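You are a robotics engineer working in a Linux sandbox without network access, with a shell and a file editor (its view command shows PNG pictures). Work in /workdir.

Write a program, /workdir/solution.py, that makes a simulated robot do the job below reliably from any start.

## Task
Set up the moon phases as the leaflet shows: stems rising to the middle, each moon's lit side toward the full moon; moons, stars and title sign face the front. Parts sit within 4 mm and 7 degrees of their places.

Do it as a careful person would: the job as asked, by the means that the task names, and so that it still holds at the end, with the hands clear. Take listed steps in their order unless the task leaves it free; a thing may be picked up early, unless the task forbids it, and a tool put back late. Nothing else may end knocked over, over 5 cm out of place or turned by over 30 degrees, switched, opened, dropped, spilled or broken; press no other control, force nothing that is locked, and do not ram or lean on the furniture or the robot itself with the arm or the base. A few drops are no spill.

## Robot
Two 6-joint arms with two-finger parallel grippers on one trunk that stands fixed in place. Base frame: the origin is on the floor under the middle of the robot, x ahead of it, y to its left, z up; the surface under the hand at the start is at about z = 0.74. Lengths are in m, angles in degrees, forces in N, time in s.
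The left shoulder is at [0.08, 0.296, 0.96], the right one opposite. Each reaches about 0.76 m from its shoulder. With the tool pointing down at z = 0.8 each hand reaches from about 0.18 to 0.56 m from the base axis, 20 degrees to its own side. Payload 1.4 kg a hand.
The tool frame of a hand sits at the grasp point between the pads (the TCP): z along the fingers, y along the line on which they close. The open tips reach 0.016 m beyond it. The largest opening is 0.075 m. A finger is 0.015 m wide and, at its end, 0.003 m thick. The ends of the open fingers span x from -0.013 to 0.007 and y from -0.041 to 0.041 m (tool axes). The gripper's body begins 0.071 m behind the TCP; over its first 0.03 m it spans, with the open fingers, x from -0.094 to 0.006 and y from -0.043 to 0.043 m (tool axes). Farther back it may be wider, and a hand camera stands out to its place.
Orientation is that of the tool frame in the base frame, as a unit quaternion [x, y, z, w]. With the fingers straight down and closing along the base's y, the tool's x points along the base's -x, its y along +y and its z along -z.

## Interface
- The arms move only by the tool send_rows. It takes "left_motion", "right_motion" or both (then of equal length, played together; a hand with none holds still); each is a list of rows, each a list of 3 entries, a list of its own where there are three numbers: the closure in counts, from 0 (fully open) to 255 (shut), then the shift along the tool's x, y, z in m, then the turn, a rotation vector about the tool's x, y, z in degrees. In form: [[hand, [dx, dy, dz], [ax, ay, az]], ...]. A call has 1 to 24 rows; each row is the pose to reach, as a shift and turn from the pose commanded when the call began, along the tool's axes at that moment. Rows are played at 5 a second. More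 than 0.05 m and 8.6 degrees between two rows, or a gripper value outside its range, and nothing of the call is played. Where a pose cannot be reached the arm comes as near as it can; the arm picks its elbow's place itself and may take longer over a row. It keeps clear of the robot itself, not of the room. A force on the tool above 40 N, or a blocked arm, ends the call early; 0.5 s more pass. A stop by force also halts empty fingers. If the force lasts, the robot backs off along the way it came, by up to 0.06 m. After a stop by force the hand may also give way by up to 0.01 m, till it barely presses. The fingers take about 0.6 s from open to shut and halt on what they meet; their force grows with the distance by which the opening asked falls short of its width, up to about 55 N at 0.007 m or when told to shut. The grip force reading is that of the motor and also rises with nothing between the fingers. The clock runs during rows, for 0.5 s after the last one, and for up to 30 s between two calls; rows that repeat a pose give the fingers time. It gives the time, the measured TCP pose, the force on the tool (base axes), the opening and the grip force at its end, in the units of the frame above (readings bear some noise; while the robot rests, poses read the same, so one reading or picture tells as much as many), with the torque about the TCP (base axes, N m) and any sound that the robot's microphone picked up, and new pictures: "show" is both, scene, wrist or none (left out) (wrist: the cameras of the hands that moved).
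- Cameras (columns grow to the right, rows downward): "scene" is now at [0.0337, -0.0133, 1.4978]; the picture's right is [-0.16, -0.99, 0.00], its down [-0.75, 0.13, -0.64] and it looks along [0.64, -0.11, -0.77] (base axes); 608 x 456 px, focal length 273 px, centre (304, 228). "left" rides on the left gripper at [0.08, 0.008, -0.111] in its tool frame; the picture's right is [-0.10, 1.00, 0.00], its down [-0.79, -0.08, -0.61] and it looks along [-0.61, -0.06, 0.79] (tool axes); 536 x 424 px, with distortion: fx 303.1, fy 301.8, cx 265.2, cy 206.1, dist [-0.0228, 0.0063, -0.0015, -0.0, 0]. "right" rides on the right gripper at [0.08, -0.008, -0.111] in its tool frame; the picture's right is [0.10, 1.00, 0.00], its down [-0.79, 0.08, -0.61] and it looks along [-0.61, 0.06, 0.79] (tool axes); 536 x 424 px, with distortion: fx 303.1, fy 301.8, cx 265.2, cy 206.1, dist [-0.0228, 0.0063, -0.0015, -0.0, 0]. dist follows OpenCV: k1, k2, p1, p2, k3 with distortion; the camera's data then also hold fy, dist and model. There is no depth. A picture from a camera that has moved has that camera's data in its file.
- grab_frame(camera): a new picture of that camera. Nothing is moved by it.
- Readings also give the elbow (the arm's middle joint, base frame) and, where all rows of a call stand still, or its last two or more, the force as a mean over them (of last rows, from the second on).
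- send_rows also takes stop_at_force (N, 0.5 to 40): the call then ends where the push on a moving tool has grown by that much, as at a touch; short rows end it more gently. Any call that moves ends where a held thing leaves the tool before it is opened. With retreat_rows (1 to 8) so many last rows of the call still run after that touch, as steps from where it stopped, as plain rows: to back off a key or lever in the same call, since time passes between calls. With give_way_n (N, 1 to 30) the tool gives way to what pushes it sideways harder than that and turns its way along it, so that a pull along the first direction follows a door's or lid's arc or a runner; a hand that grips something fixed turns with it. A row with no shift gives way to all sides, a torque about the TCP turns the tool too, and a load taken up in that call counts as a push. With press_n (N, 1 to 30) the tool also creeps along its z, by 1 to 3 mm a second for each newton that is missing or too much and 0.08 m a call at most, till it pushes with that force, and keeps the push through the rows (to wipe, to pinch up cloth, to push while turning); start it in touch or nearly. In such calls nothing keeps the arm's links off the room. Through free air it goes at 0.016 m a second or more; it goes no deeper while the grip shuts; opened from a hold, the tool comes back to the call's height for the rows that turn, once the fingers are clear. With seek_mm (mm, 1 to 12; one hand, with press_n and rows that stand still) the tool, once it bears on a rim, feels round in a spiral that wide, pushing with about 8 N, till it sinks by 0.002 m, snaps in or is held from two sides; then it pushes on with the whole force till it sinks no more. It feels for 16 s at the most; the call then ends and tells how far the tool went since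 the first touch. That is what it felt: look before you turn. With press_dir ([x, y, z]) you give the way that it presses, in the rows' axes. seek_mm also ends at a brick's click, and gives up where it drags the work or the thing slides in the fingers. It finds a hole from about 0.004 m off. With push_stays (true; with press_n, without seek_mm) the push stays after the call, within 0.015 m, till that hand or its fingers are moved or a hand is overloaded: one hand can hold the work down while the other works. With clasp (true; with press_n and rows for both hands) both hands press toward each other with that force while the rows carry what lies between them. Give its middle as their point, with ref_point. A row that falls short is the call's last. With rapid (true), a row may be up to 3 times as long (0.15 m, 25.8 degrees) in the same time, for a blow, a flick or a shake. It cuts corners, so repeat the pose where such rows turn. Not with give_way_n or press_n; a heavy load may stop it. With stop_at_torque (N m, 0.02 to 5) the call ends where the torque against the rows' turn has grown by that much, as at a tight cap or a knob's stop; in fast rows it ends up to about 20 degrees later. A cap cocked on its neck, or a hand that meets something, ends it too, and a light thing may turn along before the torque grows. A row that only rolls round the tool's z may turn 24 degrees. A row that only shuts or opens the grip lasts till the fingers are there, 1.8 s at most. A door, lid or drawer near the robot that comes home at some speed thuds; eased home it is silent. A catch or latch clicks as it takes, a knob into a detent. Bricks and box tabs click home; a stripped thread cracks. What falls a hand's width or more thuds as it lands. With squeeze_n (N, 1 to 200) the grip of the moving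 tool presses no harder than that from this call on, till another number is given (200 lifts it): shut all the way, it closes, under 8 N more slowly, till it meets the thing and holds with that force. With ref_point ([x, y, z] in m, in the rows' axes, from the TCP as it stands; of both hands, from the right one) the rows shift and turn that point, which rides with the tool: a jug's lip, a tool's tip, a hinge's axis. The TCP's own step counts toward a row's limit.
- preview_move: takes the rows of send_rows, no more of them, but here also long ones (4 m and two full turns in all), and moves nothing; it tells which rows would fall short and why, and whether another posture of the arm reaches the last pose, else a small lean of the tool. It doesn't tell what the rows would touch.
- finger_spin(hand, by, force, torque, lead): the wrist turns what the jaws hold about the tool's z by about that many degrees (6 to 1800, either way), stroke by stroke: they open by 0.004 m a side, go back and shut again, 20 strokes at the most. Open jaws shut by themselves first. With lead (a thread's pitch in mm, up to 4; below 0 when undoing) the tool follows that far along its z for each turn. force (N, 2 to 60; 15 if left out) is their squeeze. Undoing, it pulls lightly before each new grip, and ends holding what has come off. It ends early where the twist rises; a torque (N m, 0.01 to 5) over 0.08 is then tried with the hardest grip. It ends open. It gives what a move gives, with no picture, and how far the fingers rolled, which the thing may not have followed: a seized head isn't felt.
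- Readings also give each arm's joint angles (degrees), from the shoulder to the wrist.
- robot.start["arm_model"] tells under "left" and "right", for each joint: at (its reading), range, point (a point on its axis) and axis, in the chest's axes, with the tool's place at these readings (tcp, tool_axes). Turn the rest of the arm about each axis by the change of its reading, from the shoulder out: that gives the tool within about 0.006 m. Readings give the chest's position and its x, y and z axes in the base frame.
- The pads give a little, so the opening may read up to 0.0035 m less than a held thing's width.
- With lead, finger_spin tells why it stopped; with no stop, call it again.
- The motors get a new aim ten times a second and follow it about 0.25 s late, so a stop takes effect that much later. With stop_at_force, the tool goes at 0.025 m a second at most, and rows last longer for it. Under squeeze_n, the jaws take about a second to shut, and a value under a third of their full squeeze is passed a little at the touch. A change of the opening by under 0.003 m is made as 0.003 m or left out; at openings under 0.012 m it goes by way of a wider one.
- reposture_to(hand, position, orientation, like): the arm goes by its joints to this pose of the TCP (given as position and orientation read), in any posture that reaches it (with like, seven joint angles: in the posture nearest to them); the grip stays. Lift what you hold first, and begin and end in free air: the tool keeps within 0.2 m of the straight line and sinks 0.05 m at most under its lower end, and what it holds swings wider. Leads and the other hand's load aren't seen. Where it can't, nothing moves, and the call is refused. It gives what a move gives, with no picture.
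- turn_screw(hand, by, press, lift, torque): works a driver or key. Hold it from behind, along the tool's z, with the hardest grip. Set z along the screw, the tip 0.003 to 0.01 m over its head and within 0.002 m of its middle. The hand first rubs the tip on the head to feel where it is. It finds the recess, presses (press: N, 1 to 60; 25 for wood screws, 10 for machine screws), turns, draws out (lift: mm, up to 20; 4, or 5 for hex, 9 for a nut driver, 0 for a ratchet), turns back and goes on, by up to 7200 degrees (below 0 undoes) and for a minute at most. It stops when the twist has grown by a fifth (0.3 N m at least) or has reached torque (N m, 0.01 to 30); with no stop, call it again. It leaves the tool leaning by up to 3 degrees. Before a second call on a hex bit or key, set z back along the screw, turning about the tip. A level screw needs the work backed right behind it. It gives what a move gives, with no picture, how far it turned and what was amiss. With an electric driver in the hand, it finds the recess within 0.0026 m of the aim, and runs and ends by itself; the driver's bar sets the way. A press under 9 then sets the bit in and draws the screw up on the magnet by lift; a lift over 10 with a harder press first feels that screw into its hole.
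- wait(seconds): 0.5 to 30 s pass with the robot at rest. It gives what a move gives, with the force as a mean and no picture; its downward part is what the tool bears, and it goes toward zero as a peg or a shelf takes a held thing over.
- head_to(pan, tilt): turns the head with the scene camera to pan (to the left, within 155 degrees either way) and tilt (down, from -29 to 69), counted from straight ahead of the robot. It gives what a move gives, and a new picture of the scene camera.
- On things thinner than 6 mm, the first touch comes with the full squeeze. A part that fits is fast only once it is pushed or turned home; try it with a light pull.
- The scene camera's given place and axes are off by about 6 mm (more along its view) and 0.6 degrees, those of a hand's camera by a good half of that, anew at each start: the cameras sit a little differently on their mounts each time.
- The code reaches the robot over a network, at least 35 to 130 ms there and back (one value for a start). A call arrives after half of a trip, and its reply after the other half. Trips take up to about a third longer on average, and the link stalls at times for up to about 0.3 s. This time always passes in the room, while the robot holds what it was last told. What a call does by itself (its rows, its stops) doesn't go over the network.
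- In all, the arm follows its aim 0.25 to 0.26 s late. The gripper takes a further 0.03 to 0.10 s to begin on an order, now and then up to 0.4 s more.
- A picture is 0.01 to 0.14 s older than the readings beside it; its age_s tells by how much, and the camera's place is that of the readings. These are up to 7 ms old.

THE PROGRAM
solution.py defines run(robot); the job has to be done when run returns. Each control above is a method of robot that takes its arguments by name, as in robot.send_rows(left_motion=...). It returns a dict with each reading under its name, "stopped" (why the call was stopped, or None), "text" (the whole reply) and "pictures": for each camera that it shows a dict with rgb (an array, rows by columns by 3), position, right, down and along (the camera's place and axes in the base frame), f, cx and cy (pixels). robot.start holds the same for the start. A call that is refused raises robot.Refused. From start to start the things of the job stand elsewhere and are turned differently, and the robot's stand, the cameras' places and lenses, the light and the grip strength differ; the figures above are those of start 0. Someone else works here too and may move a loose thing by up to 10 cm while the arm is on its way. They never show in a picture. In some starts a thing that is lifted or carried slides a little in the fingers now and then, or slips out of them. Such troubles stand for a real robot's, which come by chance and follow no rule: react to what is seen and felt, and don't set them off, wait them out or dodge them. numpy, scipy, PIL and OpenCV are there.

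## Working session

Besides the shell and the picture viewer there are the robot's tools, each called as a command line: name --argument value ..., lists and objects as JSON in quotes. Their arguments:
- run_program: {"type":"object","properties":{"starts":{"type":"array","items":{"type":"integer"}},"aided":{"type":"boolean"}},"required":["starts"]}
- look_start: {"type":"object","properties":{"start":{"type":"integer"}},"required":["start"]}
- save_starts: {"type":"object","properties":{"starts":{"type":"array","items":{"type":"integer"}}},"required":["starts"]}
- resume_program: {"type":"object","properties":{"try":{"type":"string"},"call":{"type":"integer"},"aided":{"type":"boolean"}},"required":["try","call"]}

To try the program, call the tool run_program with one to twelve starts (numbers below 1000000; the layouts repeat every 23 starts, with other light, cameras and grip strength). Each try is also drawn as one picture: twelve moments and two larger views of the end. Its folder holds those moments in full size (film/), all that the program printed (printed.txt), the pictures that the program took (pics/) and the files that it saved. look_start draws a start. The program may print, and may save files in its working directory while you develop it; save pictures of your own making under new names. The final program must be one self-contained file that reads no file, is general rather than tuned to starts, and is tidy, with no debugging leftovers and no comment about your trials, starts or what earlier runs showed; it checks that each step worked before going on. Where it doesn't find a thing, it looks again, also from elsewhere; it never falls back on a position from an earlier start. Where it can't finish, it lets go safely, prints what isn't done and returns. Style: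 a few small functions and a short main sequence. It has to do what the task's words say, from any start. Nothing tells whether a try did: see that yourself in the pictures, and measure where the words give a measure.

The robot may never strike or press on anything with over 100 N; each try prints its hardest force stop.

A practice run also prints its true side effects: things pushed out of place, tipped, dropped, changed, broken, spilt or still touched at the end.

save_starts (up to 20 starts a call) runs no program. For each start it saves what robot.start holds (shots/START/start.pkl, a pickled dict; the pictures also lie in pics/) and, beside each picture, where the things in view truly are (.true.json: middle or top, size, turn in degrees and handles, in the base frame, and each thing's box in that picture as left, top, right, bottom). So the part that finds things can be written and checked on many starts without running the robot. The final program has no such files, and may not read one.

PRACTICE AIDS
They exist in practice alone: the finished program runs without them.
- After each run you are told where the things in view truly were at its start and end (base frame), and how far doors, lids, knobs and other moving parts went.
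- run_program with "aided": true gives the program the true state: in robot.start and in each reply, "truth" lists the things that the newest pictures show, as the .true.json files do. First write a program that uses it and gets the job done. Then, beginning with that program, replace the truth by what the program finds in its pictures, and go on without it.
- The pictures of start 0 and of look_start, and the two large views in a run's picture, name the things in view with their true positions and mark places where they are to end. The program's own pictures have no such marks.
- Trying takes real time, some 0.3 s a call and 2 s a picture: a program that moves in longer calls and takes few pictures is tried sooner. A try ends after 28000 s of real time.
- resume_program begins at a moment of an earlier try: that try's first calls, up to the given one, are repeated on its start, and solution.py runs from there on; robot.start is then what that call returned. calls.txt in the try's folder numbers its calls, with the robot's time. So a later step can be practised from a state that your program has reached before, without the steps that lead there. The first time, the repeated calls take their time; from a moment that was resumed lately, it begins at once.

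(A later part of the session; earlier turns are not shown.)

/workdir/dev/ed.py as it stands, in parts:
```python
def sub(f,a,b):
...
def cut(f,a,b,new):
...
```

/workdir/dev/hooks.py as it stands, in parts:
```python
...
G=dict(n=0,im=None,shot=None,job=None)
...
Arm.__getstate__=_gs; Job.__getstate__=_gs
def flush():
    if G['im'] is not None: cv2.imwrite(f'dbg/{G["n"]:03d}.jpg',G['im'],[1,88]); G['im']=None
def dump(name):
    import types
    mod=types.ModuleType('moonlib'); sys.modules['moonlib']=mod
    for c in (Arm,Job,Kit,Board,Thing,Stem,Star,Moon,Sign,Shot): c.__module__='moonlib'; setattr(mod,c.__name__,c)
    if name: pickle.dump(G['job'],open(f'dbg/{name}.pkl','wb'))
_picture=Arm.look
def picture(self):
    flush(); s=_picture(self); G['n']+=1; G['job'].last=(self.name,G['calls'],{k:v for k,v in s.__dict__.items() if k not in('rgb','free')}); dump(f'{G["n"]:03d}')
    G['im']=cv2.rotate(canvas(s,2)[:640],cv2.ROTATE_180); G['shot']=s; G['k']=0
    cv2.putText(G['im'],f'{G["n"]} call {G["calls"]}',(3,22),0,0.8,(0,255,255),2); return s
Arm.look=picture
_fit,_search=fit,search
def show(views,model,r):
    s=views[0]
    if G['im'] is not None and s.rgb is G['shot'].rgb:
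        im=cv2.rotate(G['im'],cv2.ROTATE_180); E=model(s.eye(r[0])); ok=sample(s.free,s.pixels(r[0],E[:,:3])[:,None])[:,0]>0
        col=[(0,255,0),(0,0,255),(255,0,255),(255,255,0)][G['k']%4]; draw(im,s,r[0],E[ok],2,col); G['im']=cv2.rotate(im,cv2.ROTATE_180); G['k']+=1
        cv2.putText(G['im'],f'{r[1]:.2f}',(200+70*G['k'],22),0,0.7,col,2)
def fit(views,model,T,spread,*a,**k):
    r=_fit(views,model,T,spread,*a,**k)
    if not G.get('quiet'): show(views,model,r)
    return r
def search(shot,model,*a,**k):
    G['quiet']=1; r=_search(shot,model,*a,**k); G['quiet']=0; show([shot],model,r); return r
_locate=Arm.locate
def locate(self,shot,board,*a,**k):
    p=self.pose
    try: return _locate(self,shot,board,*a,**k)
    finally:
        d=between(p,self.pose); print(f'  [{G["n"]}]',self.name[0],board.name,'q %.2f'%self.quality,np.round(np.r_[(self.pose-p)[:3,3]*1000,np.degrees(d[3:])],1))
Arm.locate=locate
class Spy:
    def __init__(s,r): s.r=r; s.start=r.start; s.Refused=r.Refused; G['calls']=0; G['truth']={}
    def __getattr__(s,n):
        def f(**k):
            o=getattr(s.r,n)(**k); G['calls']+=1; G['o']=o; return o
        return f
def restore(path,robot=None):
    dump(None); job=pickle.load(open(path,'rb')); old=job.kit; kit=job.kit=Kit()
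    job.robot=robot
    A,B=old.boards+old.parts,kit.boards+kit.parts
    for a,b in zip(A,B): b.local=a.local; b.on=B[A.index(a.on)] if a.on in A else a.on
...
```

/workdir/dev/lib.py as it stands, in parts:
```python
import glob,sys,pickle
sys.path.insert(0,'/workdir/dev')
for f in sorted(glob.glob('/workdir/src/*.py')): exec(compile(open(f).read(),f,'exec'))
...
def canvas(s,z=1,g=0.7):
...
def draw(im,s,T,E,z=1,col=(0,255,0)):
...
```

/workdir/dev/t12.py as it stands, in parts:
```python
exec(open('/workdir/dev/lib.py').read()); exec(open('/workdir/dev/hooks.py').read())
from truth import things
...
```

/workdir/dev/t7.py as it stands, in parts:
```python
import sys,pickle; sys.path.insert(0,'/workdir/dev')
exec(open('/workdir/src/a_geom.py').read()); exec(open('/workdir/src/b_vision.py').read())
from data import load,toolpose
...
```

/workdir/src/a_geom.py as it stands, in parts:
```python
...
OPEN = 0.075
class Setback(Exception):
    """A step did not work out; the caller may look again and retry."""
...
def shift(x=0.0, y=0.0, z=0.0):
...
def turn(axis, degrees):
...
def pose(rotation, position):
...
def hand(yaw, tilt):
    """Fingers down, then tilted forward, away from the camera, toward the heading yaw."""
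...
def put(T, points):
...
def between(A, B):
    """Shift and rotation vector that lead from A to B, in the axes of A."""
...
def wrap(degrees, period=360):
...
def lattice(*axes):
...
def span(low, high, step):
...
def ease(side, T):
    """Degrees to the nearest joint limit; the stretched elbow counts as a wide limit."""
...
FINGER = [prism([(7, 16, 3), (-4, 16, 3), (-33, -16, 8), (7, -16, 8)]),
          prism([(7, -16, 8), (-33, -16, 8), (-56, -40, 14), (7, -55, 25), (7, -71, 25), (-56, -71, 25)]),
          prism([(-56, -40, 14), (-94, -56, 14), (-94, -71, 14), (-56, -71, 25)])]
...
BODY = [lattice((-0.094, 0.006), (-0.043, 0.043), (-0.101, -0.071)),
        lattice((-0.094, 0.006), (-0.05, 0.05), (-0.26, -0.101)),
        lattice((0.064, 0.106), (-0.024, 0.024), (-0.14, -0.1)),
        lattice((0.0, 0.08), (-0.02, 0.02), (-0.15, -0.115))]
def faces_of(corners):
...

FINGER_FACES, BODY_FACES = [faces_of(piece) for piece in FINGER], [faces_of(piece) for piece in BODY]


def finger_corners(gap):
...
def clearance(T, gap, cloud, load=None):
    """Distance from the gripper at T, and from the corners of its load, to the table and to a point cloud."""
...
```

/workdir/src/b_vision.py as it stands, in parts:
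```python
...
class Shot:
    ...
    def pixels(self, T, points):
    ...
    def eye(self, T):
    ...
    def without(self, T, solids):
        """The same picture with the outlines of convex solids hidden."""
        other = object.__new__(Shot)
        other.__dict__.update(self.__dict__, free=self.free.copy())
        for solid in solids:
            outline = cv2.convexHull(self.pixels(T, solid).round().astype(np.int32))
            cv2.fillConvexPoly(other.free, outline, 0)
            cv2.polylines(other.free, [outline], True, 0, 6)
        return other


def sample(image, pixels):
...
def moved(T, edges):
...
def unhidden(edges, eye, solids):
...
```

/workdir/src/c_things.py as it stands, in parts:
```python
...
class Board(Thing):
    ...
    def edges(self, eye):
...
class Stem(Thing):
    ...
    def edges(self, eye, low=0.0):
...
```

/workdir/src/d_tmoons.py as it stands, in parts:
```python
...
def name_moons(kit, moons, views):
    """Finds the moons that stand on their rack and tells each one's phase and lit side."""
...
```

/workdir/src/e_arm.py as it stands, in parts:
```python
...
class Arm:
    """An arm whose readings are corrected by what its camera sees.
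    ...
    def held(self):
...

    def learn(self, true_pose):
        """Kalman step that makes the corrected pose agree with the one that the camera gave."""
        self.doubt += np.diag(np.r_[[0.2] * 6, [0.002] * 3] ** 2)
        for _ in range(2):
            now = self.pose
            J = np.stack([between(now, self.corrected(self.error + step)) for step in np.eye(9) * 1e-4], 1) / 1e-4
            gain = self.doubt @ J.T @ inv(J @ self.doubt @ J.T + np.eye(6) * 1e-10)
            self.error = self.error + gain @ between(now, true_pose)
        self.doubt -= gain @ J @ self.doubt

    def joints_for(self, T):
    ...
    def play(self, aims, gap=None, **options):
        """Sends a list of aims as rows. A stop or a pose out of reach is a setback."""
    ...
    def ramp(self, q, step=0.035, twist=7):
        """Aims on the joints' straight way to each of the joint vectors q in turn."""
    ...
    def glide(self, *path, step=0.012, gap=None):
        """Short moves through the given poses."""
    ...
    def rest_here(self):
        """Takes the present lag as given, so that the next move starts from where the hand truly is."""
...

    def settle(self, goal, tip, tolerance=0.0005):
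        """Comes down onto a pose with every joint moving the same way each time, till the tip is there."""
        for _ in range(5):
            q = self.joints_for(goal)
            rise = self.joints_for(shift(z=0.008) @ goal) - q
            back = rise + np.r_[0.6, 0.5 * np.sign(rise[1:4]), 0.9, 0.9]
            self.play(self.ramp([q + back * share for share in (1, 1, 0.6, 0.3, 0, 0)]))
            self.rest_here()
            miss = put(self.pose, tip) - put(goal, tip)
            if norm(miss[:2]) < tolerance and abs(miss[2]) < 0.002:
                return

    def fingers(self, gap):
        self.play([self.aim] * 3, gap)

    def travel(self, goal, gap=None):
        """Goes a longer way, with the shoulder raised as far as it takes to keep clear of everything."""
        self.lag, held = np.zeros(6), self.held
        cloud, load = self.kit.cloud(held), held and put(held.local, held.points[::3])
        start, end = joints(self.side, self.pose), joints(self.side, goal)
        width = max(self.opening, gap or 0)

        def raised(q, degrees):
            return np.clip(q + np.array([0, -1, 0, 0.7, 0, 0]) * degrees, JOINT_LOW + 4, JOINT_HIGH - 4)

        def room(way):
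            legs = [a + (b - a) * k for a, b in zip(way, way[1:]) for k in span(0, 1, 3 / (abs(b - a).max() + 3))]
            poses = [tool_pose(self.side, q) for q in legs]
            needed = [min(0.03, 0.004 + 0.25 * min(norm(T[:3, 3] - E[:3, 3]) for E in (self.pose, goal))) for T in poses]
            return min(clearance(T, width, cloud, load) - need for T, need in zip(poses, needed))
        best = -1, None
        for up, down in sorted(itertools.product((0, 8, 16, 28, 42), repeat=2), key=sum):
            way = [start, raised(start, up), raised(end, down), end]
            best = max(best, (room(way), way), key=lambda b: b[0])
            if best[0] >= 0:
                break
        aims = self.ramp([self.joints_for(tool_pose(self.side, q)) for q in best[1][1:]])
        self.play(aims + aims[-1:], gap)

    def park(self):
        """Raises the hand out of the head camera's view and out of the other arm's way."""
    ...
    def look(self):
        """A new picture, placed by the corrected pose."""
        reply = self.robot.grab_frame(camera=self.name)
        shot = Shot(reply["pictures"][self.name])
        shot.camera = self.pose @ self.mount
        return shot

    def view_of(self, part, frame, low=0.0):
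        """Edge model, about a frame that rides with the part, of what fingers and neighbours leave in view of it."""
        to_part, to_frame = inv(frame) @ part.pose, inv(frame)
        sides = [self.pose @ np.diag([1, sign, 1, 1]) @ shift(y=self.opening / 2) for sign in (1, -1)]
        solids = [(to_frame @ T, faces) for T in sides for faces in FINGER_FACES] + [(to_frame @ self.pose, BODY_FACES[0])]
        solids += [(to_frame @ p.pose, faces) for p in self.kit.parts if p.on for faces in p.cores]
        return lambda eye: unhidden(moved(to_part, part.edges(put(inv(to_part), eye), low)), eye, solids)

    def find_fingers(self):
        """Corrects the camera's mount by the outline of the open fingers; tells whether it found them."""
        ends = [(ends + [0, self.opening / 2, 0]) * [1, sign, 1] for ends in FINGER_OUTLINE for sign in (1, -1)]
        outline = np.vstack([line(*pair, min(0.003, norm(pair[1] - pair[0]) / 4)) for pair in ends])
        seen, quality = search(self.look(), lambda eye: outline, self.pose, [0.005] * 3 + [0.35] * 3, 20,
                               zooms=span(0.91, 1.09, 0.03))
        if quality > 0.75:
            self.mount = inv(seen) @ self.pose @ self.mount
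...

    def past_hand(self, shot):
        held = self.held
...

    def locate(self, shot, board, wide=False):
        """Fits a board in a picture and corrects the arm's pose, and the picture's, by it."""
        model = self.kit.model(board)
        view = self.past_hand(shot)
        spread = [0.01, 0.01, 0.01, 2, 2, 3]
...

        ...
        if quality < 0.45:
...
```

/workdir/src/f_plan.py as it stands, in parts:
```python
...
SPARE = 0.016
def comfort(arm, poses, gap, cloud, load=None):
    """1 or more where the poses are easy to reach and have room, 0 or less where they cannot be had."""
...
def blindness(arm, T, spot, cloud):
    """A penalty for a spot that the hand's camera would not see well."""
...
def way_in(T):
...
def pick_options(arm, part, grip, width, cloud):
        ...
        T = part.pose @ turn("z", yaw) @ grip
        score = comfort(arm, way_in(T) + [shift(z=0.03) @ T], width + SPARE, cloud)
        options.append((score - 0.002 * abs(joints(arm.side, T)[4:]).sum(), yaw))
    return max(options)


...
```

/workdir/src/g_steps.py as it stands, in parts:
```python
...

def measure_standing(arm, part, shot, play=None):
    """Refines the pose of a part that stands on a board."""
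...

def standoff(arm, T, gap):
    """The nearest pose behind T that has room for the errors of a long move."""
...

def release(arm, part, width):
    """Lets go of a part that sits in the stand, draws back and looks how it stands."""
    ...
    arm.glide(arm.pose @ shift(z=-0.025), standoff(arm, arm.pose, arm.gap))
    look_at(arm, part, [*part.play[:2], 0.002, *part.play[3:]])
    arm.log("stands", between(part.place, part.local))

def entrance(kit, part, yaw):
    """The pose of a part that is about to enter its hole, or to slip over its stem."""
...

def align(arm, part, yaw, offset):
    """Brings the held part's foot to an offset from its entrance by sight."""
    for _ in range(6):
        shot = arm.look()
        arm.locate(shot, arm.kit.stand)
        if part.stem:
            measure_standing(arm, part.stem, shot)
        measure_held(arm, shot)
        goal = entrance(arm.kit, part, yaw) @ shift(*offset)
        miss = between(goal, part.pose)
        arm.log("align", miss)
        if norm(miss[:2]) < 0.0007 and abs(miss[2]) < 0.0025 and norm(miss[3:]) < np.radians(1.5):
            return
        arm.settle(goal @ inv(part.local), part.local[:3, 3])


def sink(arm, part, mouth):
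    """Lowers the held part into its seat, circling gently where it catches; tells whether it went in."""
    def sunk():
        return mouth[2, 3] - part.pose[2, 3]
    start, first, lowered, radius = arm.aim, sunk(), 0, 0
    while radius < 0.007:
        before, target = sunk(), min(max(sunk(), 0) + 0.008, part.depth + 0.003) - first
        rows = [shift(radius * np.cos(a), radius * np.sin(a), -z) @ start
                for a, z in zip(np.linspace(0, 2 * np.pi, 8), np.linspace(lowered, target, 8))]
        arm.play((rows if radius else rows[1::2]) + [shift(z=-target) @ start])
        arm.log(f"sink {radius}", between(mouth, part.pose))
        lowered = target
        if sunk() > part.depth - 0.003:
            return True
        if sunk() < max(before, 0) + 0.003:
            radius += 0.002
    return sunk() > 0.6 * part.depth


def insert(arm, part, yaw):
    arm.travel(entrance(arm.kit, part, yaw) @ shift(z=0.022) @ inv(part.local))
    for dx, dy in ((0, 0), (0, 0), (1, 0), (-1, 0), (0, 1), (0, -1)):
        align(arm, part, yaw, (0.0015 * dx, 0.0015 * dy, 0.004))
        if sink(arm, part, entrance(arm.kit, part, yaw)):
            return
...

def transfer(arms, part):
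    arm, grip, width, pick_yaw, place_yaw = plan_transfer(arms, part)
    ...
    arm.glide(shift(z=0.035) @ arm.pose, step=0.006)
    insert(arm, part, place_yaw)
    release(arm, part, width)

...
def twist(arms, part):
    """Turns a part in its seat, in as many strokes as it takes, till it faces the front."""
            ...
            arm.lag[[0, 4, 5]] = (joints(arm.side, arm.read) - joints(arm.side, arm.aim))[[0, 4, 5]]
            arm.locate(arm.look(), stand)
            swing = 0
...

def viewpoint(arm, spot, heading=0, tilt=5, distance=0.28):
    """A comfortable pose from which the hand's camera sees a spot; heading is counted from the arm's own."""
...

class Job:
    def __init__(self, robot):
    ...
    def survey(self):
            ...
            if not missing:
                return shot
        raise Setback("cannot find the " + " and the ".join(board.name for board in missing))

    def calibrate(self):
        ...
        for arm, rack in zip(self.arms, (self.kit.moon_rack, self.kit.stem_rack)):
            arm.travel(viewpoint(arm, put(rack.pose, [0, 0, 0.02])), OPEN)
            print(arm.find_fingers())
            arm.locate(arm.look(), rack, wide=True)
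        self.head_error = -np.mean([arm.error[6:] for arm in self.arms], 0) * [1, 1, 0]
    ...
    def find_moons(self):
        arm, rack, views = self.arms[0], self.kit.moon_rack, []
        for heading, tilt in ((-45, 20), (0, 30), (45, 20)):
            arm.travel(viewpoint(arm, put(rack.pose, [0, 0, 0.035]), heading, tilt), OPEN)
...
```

resume_program --try "015_start2" --call 339

```text
start 2: the program ran to its end; ended at 534 s after 22 calls; force stops 0; side effects: moon is still touched; picture: runs/017_start2/film.png
truly, at the start (base frame, m): slate stand middle [0.472, -0.044, 0.753], turned -90.0 degrees; shortest stem middle [0.377, -0.386, 0.769], turned 95.0 degrees; crescent moon middle [0.409, 0.252, 0.783], turned -98.0 degrees; short stem middle [0.436, -0.326, 0.78], turned 95.0 degrees; half moon middle [0.535, 0.29, 0.783], turned 82.0 degrees; tall stem middle [0.511, -0.429, 0.791], turned 95.0 degrees; gibbous moon middle [0.359, 0.329, 0.783], turned -98.0 degrees; tallest stem middle [0.506, -0.374, 0.802], turned 95.0 degrees; full moon middle [0.478, 0.313, 0.783], turned -98.0 degrees; tall stem middle [0.446, -0.435, 0.791], turned 95.0 degrees; gibbous moon middle [0.467, 0.234, 0.783], turned 82.0 degrees; short stem middle [0.501, -0.32, 0.78], turned 95.0 degrees; half moon middle [0.348, 0.25, 0.783], turned 82.0 degrees; shortest stem middle [0.372, -0.332, 0.769], turned 95.0 degrees; crescent moon middle [0.42, 0.331, 0.783], turned -98.0 degrees; star pin middle [0.382, -0.441, 0.772], turned -85.0 degrees
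truly, at the end (base frame, m): slate stand middle [0.472, -0.044, 0.753], turned -90.0 degrees; shortest stem middle [0.481, -0.194, 0.773], turned 109.0 degrees; short stem middle [0.482, -0.144, 0.784], turned 121.0 degrees; tall stem middle [0.482, 0.006, 0.795], turned 119.0 degrees; tallest stem middle [0.482, -0.044, 0.806], turned 131.0 degrees; full moon middle [0.476, -0.051, 0.918], turned -89.0 degrees; tall stem middle [0.482, -0.095, 0.795], turned 140.0 degrees; short stem middle [0.483, 0.056, 0.784], turned 130.0 degrees; star pin middle [0.381, -0.441, 0.772], turned -85.0 degrees; star pin middle [0.441, -0.38, 0.772], turned -85.0 degrees; title sign middle [0.35, -0.09, 0.76], turned -66.0 degrees; slotted block middle [0.35, -0.09, 0.747], turned -66.0 degrees; leaflet middle [0.722, -0.069, 0.873], turned -81.0 degrees; stem rack middle [0.444, -0.38, 0.749], turned -85.0 degrees; moon rack middle [0.443, 0.283, 0.752], turned -98.0 degrees
47.1] [2.2, -2.6, 0.4]
same [ 0.2  1.8 -0.7] [ 0.18  0.39 -0.7   0.77  0.16  0.3 ] [41.5 59.9 47.6] [0.9, -0.7, 0.0]
 rest [ 0.2  1.8 -0.7] [ 0.21  0.48 -0.9   0.96  0.24  0.28] [41.5 59.9 47.6] [1.3, -1.5, -0.1]
cyc -1 [-1.5  2.6 -5.5] [ 0.21  0.39 -0.05  0.55  0.42  0.27] [41.4 60.9 47. ] [2.2, -1.9, 0.5]
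cyc -2 [-0.9  1.6 -4. ] [ 0.14  0.14 -0.01  0.31  0.35  0.45] [41.3 60.9 46.8] [2.7, -2.3, 1.9]
cyc -3 [ 0.3  1.2 -4.1] [ 0.18  0.39 -0.61  0.56  0.27  0.41] [41.3 60.9 46.5] [1.7, -1.2, 0.5]
cyc -4 [-0.   2.  -5.4] [ 0.35  0.37 -0.62  0.74  0.71  0.55] [41.3 61.1 46.4] [0.6, 0.0, -0.1]
cyc -5 [-0.3  1.7 -5.6] [ 0.19  0.28 -0.58  0.79  0.29  0.14] [41.3 61.2 46.5] [-0.1, -1.7, -0.3]
step -6 [-0.4  1.9 -7.5] [ 0.23  0.32 -0.48  0.72  0.38  0.14] [41.3 61.6 46.1] [1.0, -1.0, 1.3]
step -7 [-0.4  2.  -7.8] [ 0.2   0.42 -0.83  1.06  0.28  0.12] [41.4 61.6 46. ] [-0.9, 1.1, 0.1]
step -8 [-0.6  0.8 -7.8] [ 0.09  0.42 -1.    1.11  0.23  0.05] [41.4 61.6 45.9] [1.1, -1.4, 0.7]
step -9 [-0.1  0.7 -7.8] [ 0.13  0.34 -1.04  1.07  0.24  0.  ] [41.4 61.6 45.8] [0.9, 0.2, 0.3]
step -10 [ -0.3   1.4 -10.6] [ 0.13  0.46 -0.9   1.03  0.17  0.09] [41.4 62.2 45.4] [2.2, -1.7, 0.1]
step -11 [ -0.4   1.1 -11.3] [ 0.13  0.38 -0.82  0.95  0.26  0.09] [41.4 62.5 45.1] [3.1, -2.9, 1.4]
step -12 [  0.4   0.8 -12.1] [ 0.17  0.36 -0.75  0.72  0.23  0.05] [41.3 62.8 44.7] [6.3, -6.9, 1.6]
step -13 [ -0.1   1.2 -13.2] [ 0.17  0.41 -0.9   0.98  0.27  0.12] [41.4 62.8 44.7] [1.5, -1.1, 0.2]
step -14 [ -0.    1.2 -14.7] [ 0.17  0.44 -0.84  0.92  0.25  0.  ] [41.4 63.1 44.4] [0.6, -1.1, 0.6]
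step -15 [  0.1   0.  -14.7] [ 0.09  0.25 -0.6   0.51  0.24  0.13] [41.4 63.3 44.1] [5.6, -6.3, 1.9]
clock: 534.1
left_position: [0.4701, -0.0562, 0.935]
left_orientation: [-0.022, 0.94, -0.026, 0.339]
left_ft_force: [5.6, -6.3, 1.9]
left_moment: [0.03, 0.07, -0.04]
left_finger_gap: 0.0432
left_finger_force: 60.4
left_joint angles: [45.9, 41.4, 0.0, 63.3, 44.1, 115.8, 41.3]
left_elbow: [0.1951, 0.16, 1.1581]
right_position: [0.2715, -0.3845, 1.0698]
right_orientation: [0.186, 0.968, -0.029, 0.165]
right_ft_force: [-0.5, -0.7, 0.0]
right_moment: [0.0, -0.01, 0.02]
right_finger_gap: 0.0158
right_finger_force: 0.0
right_joint angles: [-21.9, -14.0, 0.0, 95.6, 79.1, 89.7, -0.1]
right_elbow: [0.019, -0.284, 1.2159]
left joints allow a turn about the tool's z of: [160.0, -70.0]
chest position: [0.0001, 0.0, 0.9603]
chest axes: [[1.0, 0.0, 0.0], [0.0, 1.0, 0.0], [0.0, 0.0, 1.0]]
head pan, tilt: [0.0, 60.1]
```

```bash
cd /workdir; cat > /tmp/e.py <<'EOF'
import sys; sys.path.insert(0,'/workdir/dev')
from ed import *
sub('a_geom.py','''FINGER_FACES, BODY_FACES = [faces_of(piece) for piece in FINGER], [faces_of(piece) for piece in BODY]
''','''FINGER_FACES, BODY_FACES = [faces_of(piece) for piece in FINGER], [faces_of(piece) for piece in BODY]
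BODY_POINTS = np.vstack([lattice(*[span(a, b, 0.025) for a, b in zip(piece[0], piece[-1])]) for piece in BODY])
''')
sub('b_vision.py','''        for solid in solids:
            outline''','''        for solid in solids:
            if put(inv(self.camera) @ T, solid)[:, 2].min() < 0.005:
                continue
            outline''')
cut('e_arm.py','    def settle','    def fingers','''    def settle(self, goal, tip, tolerance=0.0006):
        """Comes down onto a pose with every joint moving the same way each time, till the tip is there."""
        for trust in (1, 0.6, 0.5, 0.4, 0.4, 0.4):
            q, lag = self.joints_for(goal), self.lag
            rise = self.joints_for(shift(z=0.008) @ goal) - q
            back = rise + np.r_[0.6, 0.5 * np.sign(rise[1:4]), 0.9, 0.9]
            self.play(self.ramp([q + back * share for share in (1, 1, 0.65, 0.35, 0.15, 0.05, 0, 0)]))
            self.rest_here()
            miss = put(self.pose, tip) - put(goal, tip)
            if norm(miss[:2]) < tolerance and abs(miss[2]) < 0.002:
                return
            self.lag = lag + trust * (self.lag - lag)

''')
sub('e_arm.py','''    def learn(self''','''    def obstacles(self):
        hull = np.vstack(finger_corners(self.other.opening) + [BODY_POINTS])
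        return np.vstack([self.kit.cloud(self.held), put(self.other.pose, hull)])

    def learn(self''')
sub('e_arm.py','cloud, load = self.kit.cloud(held), held and','cloud, load = self.obstacles(), held and')
cut('e_arm.py','    def past_hand','    def locate','''    def past_hands(self, shot):
        """A picture without what the hands and their loads cover."""
        for arm in (self, self.other):
            load = [put(arm.held.local, solid) for solid in arm.held.solids] if arm.held else []
            shot = shot.without(arm.pose, finger_corners(arm.opening) + BODY[:1] + load)
        return shot

''')
sub('e_arm.py','view = self.past_hand(shot)','view = self.past_hands(shot)')
sub('e_arm.py','''    def locate(self, shot, board, wide=False):
        """Fits a board in a picture and corrects the arm's pose, and the picture's, by it."""
        model = self.kit.model(board)
''','''    def locate(self, board, wide=False):
        """Takes a picture, fits a board in it and corrects the arm's pose, and the picture's, by it."""
        shot, model = self.look(), self.kit.model(board)
''')
sub('e_arm.py','''        shot.camera = self.pose @ self.mount
''','''        shot.camera = self.pose @ self.mount
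''')
open('/workdir/src/e_arm.py','a').write('''        return shot
''')
cut('e_arm.py','    def view_of','    def find_fingers','''    def view_of(self, part, frame, low=0.0):
        """Edge model, about a frame that rides with the part, of what hands and neighbours leave in view of it."""
        to_part, to_frame = inv(frame) @ part.pose, inv(frame)
        solids = [(to_frame @ p.pose, faces) for p in self.kit.parts if p.known for faces in p.cores]
        for arm in (self, self.other):
            sides = [arm.pose @ np.diag([1, sign, 1, 1]) @ shift(y=arm.opening / 2) for sign in (1, -1)]
            solids += [(to_frame @ T, faces) for T in sides for faces in FINGER_FACES] + [(to_frame @ arm.pose, BODY_FACES[0])]
        return lambda eye: unhidden(moved(to_part, part.edges(put(inv(to_part), eye), low)), eye, solids)

''')
sub('f_plan.py','''        score = comfort(arm, way_in(T) + [shift(z=0.03) @ T], width + SPARE, cloud)
''','''        score = comfort(arm, way_in(T) + [shift(z=0.03) @ T], width + SPARE, cloud)
        if score > 0:
            score *= 1 - 0.5 * min(blindness(arm, T, put(T, [0, 0, 0.02]), cloud), 1)
''')
cut('g_steps.py','def measure_standing','def standoff','''def measure_standing(arm, part, views, play=None):
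    """Refines the pose of a part that stands on a board."""
    board = part.on
    low = max(0.0, board.size[2] - part.local[2, 3] + 0.002)
    seen, quality = fit(views, arm.view_of(part, part.pose, low), part.pose, play or part.play, (5, 3, 2, 2))
    if quality < 0.4:
        raise Setback(f"the {part.name} is not where it was")
    part.local = inv(board.pose) @ seen


def look_at(arm, part):
    measure_standing(arm, part, [arm.locate(part.on)])


def measure_held(arm, views, low=0.0):
    """Refines the pose of the held part, which can only have slid or turned between the pads."""
    part = arm.held
    pads = arm.pose @ shift(z=0.006)
    to_part, model, spread = inv(pads) @ part.pose, arm.view_of(part, pads, low), [0.002, 0.001, 0.002, 1.5, 3, 1.5]
    seen, quality = fit(views, model, pads, spread)
    if quality < 0.7:
        starts = [shift(z=-drop) @ pads @ turn("y", angle) for drop in span(0, 0.015, 0.005) for angle in span(-12, 12, 6)]
        seen, quality = max([(seen, quality)] + [fit(views, model, start, spread) for start in starts], key=lambda f: f[1])
    if quality < 0.4:
        raise Setback(f"the {part.name} is not as it was in the hand")
    arm.log("held", between(pads, seen))
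    part.local = inv(arm.pose) @ seen @ to_part


def both_views(arm):
    return [each.locate(arm.kit.stand) for each in (arm, arm.other)]


def viewpoint(arm, spot, heading, tilt, distance=0.28):
    """A comfortable pose, near to a heading and tilt, from which the hand's camera sees a spot."""
    cloud, options = arm.obstacles(), []
    for yaw, lean, extra in itertools.product(range(-60, 61, 10), range(-10, 51, 10), (0, 0.04, 0.08)):
        R = hand(heading + yaw, lean)
        T = shift(*spot - put(R @ arm.mount, (distance + extra) * np.array([0, -0.22, 0.975]))) @ R
        options.append((min(ease(arm.side, T) / 10, 1) - (yaw / 60) ** 2 / 2 - abs(lean - tilt) / 200 - 2 * extra, T))
    best = -9, None
    for score, T in sorted(options, key=lambda o: -o[0]):
        if score > best[0]:
            score -= max(0, 1 - clearance(T, OPEN, cloud) / 0.03) * 2 + blindness(arm, T, spot, cloud)
            best = max(best, (score, T), key=lambda b: b[0])
    return best[1]


def bearing(arm, spot):
    return np.degrees(np.arctan2(spot[1] - 0.3 * arm.side, spot[0] - 0.06))


def watch(arm, spot):
    """Brings this hand's camera to see a spot at a right angle to the other hand's view."""
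    sight = spot - (arm.other.pose @ arm.other.mount)[:3, 3]
    across = np.degrees(np.arctan2(sight[1], sight[0])) + 90
    own = bearing(arm, spot)
    arm.travel(viewpoint(arm, spot, own + 0.8 * wrap(across - own, 180), 25, 0.22), OPEN)


''')
cut('g_steps.py','def viewpoint(arm, spot, heading=0','class Job','')
sub('g_steps.py','''    look_at(arm, part, [*part.play[:2], 0.002, *part.play[3:]])
''','''    measure_standing(arm, part, both_views(arm) if watched else [arm.locate(stand)], [*part.play[:2], 0.002, *part.play[3:]])
''')
sub('g_steps.py','def release(arm, part, width):','def release(arm, part, width, watched=False):')
cut('g_steps.py','def align','def transfer','''def align(arm, part, yaw, offset):
    """Brings the held part's foot to an offset from its entrance, by the sight of both hands."""
    for attempt in range(5):
        views = both_views(arm)
        if part.stem:
            measure_standing(arm, part.stem, views)
        measure_held(arm, views)
        goal = entrance(arm.kit, part, yaw) @ shift(*offset)
        miss = between(goal, part.pose)
        arm.log("align", miss)
        if attempt and norm(miss[:2]) < 0.0009 and abs(miss[2]) < 0.0025 and norm(miss[3:]) < np.radians(1.5):
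            return
        arm.settle(goal @ inv(part.local), part.local[:3, 3])


def sink(arm, part, mouth):
    """Lowers the held part in small steps, pushing only lightly; tells whether it went in."""
    lead = 0.0
    while True:
        sunk = mouth[2, 3] - part.pose[2, 3]
        arm.log(f"sink {lead:.4f}", between(mouth, part.pose))
        if sunk > part.depth - 0.002 or lead > (0.012 if sunk > 0.002 else 0.0065):
            return sunk > 0.6 * part.depth
        step = 0.004 if sunk > 0.002 else 0.0025
        drift = (mouth - part.pose)[:2, 3]
        arm.play([shift(*drift * k / 4, -step * k / 2) @ arm.aim for k in (1, 2)])
        lead += step - (mouth[2, 3] - part.pose[2, 3] - sunk)


def insert(arm, part, yaw):
    mouth = entrance(arm.kit, part, yaw)
    arm.travel(mouth @ shift(z=0.025) @ inv(part.local))
    arm.locate(arm.kit.stand)
    watch(arm.other, put(mouth, [0, 0, 0.005]))
    for dx, dy in ((0, 0), (0, 0), (0, 0), (1, 0), (-1, 0), (0, 1), (0, -1)):
        align(arm, part, yaw, (0.001 * dx, 0.001 * dy, 0.003))
        mouth = entrance(arm.kit, part, yaw)
        if sink(arm, part, mouth @ shift(0.001 * dx, 0.001 * dy)):
            measure_held(arm, both_views(arm), 0 if part.stem else part.depth + 0.002)
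            miss = between(mouth, part.pose)
            arm.log("seated", miss)
            if norm(miss[:2]) < 0.005 and miss[2] < -0.5 * part.depth:
                return
        arm.lag = np.zeros(6)
        arm.glide(shift(z=mouth[2, 3] + 0.015 - part.pose[2, 3]) @ arm.pose, step=0.006)
    raise Setback(f"the {part.name} does not go in")


''')
sub('g_steps.py','''    insert(arm, part, place_yaw)
    release(arm, part, width)''','''    insert(arm, part, place_yaw)
    release(arm, part, width, watched=True)''')
sub('g_steps.py','arm.locate(arm.look(), stand)','arm.locate(stand)')
sub('g_steps.py','''            arm.travel(viewpoint(arm, put(rack.pose, [0, 0, 0.02])), OPEN)
            print(arm.find_fingers())
            arm.locate(arm.look(), rack, wide=True)''','''            spot = put(rack.pose, [0, 0, 0.02])
            arm.travel(viewpoint(arm, spot, bearing(arm, spot), 5), OPEN)
            print(arm.find_fingers())
            arm.locate(rack, wide=True)''')
cut('g_steps.py','        for heading, tilt in ((-45',None,'''        spot = put(rack.pose, [0, 0, 0.035])
        for heading, tilt in ((-45, 20), (0, 30), (45, 20)):
            arm.travel(viewpoint(arm, spot, bearing(arm, spot) + heading, tilt), OPEN)
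            views.append(arm.past_hands(arm.locate(rack)))
        name_moons(self.kit, self.kit.moons, views)
''')
EOF
python /tmp/e.py
python - <<'EOF'
s=open('/workdir/dev/hooks.py').read()
i=s.index('_picture=Arm.look'); j=s.index('class Spy')
s=s[:i]+'''_picture=Arm.look
def picture(self):
    s=_picture(self); G['n']+=1; G['job'].last=(self.name,G['calls'],{k:v for k,v in s.__dict__.items() if k not in('rgb','free')}); dump(f'{G["n"]:03d}')
    while len(G['ims'])>2: _write(G['ims'].pop(0))
    G['ims'].append(dict(n=G['n'],rgb=s.rgb,im=canvas(s,2)[:640].copy(),txt=[f'{G["n"]}{self.name[0]} call {G["calls"]}'],last=None)); return s
Arm.look=picture
COL=[(0,255,0),(0,0,255),(255,0,255),(255,255,0),(0,255,255)]
def _write(e):
    _commit(e); im=cv2.rotate(e['im'],cv2.ROTATE_180)
    for k,t in enumerate(e['txt']): cv2.putText(im,t,(3+(k>0)*170+70*k,22),0,0.7,COL[(k-1)%5],2)
    cv2.imwrite(f'dbg/{e["n"]:03d}.jpg',im,[1,88])
def _commit(e):
    if e['last']:
        key,s,T,E,q=e['last']; draw(e['im'],s,T,E,2,COL[(len(e['txt'])-1)%5]); e['txt'].append('%.2f'%q); e['last']=None
def flush():
    while G['ims']: _write(G['ims'].pop(0))
G['ims']=[]
_fit=fit
def fit(views,model,T,spread,*a,**k):
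    r=_fit(views,model,T,spread,*a,**k)
    for s in views:
        for e in G['ims']:
            if e['rgb'] is s.rgb:
                if e['last'] and e['last'][0] is not model: _commit(e)
                if e['last'] is None or r[1]>e['last'][4]:
                    E=model(s.eye(r[0])); ok=sample(s.free,s.pixels(r[0],E[:,:3])[:,None])[:,0]>0
                    e['last']=(model,copy.copy(s),r[0],E[ok],r[1])
    return r
_locate=Arm.locate
def locate(self,board,*a,**k):
    p=self.pose
    try: return _locate(self,board,*a,**k)
    finally:
        d=between(p,self.pose); print(f'  [{G["n"]}]',self.name[0],board.name,'q %.2f'%self.quality,np.round(np.r_[(self.pose-p)[:3,3]*1000,np.degrees(d[3:])],1))
Arm.locate=locate
'''+s[j:]
i=s.index('def flush'); j=s.index('def dump'); s=s[:i]+s[j:]
open('/workdir/dev/hooks.py','w').write(s)
EOF
cat > solution.py <<'EOF'
exec(open('/workdir/dev/lib.py').read()); exec(open('/workdir/dev/hooks.py').read())
def run(robot):
    job=restore('/workdir/runs/011_start2/dbg/stems.pkl',Spy(robot)); kit=job.kit
    try:
        for m in kit.moons: m.on=m.local=None
        job.find_moons()
        for p in kit.moons+kit.stars: transfer(job.arms,p); twist(job.arms,p); dump(f'c{G["calls"]}')
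        for a in job.arms: a.park()
        print('calls',G['calls'])
    except Setback as e: print('SETBACK',e)
    finally: flush(); dump('end')
EOF
```

```text
(no output)
```

resume_program --try "011_start2" --call 320 --aided true

```text
start 2: the program ran to its end; ended at 754 s after 207 calls; force stops 0; side effects: none; picture: runs/018_start2/film.png
truly, at the start (base frame, m): slate stand middle [0.472, -0.044, 0.753], turned -90.0 degrees; shortest stem middle [0.377, -0.386, 0.769], turned 95.0 degrees; crescent moon middle [0.409, 0.252, 0.783], turned -98.0 degrees; short stem middle [0.436, -0.326, 0.78], turned 95.0 degrees; half moon middle [0.535, 0.29, 0.783], turned 82.0 degrees; tall stem middle [0.511, -0.429, 0.791], turned 95.0 degrees; gibbous moon middle [0.359, 0.329, 0.783], turned -98.0 degrees; tallest stem middle [0.506, -0.374, 0.802], turned 95.0 degrees; full moon middle [0.478, 0.313, 0.783], turned -98.0 degrees; tall stem middle [0.446, -0.435, 0.791], turned 95.0 degrees; gibbous moon middle [0.467, 0.234, 0.783], turned 82.0 degrees; short stem middle [0.501, -0.32, 0.78], turned 95.0 degrees; half moon middle [0.348, 0.25, 0.783], turned 82.0 degrees; shortest stem middle [0.372, -0.332, 0.769], turned 95.0 degrees; crescent moon middle [0.42, 0.331, 0.783], turned -98.0 degrees; star pin middle [0.382, -0.441, 0.772], turned -85.0 degrees
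truly, at the end (base frame, m): slate stand middle [0.472, -0.044, 0.753], turned -90.0 degrees; shortest stem middle [0.481, -0.194, 0.773], turned 109.0 degrees; crescent moon middle [0.408, 0.252, 0.783], turned -98.0 degrees; short stem middle [0.482, -0.144, 0.784], turned 121.0 degrees; half moon middle [0.535, 0.29, 0.783], turned 82.0 degrees; tall stem middle [0.482, 0.005, 0.795], turned 123.0 degrees; gibbous moon middle [0.482, 0.005, 0.858], turned -92.0 degrees; tallest stem middle [0.482, -0.044, 0.806], turned 131.0 degrees; full moon middle [0.482, -0.044, 0.88], turned 90.0 degrees; tall stem middle [0.482, -0.094, 0.795], turned 132.0 degrees; gibbous moon middle [0.482, -0.094, 0.858], turned 91.0 degrees; short stem middle [0.483, 0.056, 0.784], turned 130.0 degrees; half moon middle [0.347, 0.25, 0.783], turned 82.0 degrees; crescent moon middle [0.419, 0.331, 0.783], turned -98.0 degrees; star pin middle [0.381, -0.441, 0.772], turned -85.0 degrees; title sign middle [0.35, -0.09, 0.76], turned -66.0 degrees
 -0.   0.2  0.   1.7 -0. ]
  [66] l align [-0.6 -2.5 -0.5 -1.5  0.6  0.5]
  [67] l stand q 0.79 [-0.6 -0.1  0.7 -0.  -0.2  0.1]
  [68] r stand q 0.84 [-0.1  0.3 -0.1 -0.   0.   0. ]
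  [68] l held [ 0.1 -0.  -0.3  0.2  1.5  0.2]
  [68] l align [-0.7  0.9  7.  -1.1  0.4 -0.2]
  [69] l stand q 0.78 [-0.5 -0.5 -1.1  0.1  0.   0. ]
  [70] r stand q 0.85 [-0.1 -0.  -0.  -0.  -0.  -0. ]
  [70] l held [ 0.4 -0.1 -0.5  0.   0.   0.6]
  [70] l align [ 0.8 -0.6 -2.2  0.   0.  -0.7]
  [71] l stand q 0.79 [ 0.6  0.7  0.1 -0.   0.   0.1]
  [72] r stand q 0.85 [-0.1  0.  -0.3 -0.  -0.1 -0. ]
  [72] l held [ 0.1 -0.1  0.3  0.2 -0.2  0.7]
  [72] l align [-0.9  0.   0.2  0.1  0.4 -0.5]
  [72] l sink 0.0000 [-0.9  0.   3.2  0.1  0.4 -0.5]
  [72] l sink 0.0004 [-0.4  0.4  1.1  0.   0.3 -0.6]
  [72] l sink -0.0002 [ 0.4 -0.5 -2.  -0.   0.2 -0.7]
  [72] l sink 0.0022 [-0.7  0.2 -3.6  0.1  0.4 -0.6]
  [72] l sink 0.0022 [-0.2  0.8 -7.6  0.1  0.4 -0.6]
  [72] l sink 0.0007 [  0.7   0.4 -13.1   0.    0.3  -0.6]
  [73] l stand q 0.75 [ 0.3  0.5  1.2 -0.1  0.3 -0. ]
  [74] r stand q 0.83 [ 0.   0.  -0.1 -0.   0.  -0. ]
  [74] l held [ 0.8 -0.2 -1.   0.1 -1.1  0.9]
  [74] l seated [  0.1  -0.6 -11.3   0.8   0.7  -1.5]
  [75] l stand q 0.75 [ 2.8 -3.   1.7  1.7  0.7 -0.7]
  [76] r stand q 0.82 [-0.2  0.1 -0.1  0.  -0.   0. ]
  [76] l stands [ -0.    0.3   0.    0.3   0.1 -70.5]
 twist gibbous moon right 0.009 tilt 30 [ 0.   -0.    0.06] 70.53327379783201 70.53327379783201 0.3101720560487028
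  [77] r stand q 0.78 [-0.1  2.6  2.7 -0.   0.2 -0.1]
  [78] r stand q 0.75 [ 0.8  0.1 -0.   0.1  0.   0. ]
  [78] r grasp [-0.5  1.2 27.5 -0.1 -0.1  0.2]
  [79] r stand q 0.72 [-0.  -0.5  0.1 -0.1  0.   0.1]
  [79] r grasp [-0.8  0.5 -0.2  0.  -0.  -0.3]
   opening 0.0092
  [80] r stand q 0.76 [ 0.2  0.2 -0.4 -0.1 -0.  -0.2]
  [80] r in hand [ 1.  -0.1  1.5  0.1 -0.2  0.9]
  [80] r swing 70.1 [ -0.4   0.1   0.    0.1   0.1 -70.1]
  [81] r stand q 0.75 [-0.   0.5 -0.9  0.2  0.5  0.1]
  [81] r swing 0.6 [-2.9  2.7 -1.   0.8  0.1 -0.6]
  [82] r stand q 0.75 [-1.4  2.8  0.7  0.3  0.4 -0.2]
  [82] r stands [ 0.4 -0.2 -0.7 -0.1  0.1 -3.4]
 twist gibbous moon right 0.009 tilt 30 [ 0.   -0.    0.05] 3.3945672263680535 3.3945672263680535 0.7512282586373688
  [83] r stand q 0.75 [ 0.2 -3.4 -0.3 -0.1 -0.5 -0.1]
  [84] r stand q 0.71 [ 1.5 -2.2  0.5  0.5  0.3 -0.1]
  [84] r grasp [ 0.9  4.3 30.1  0.7 -0.   2.3]
  [85] r stand q 0.66 [ 0.5 -1.1  0.2 -0.2  1.   0. ]
SETBACK the gibbous moon is not where it was
```

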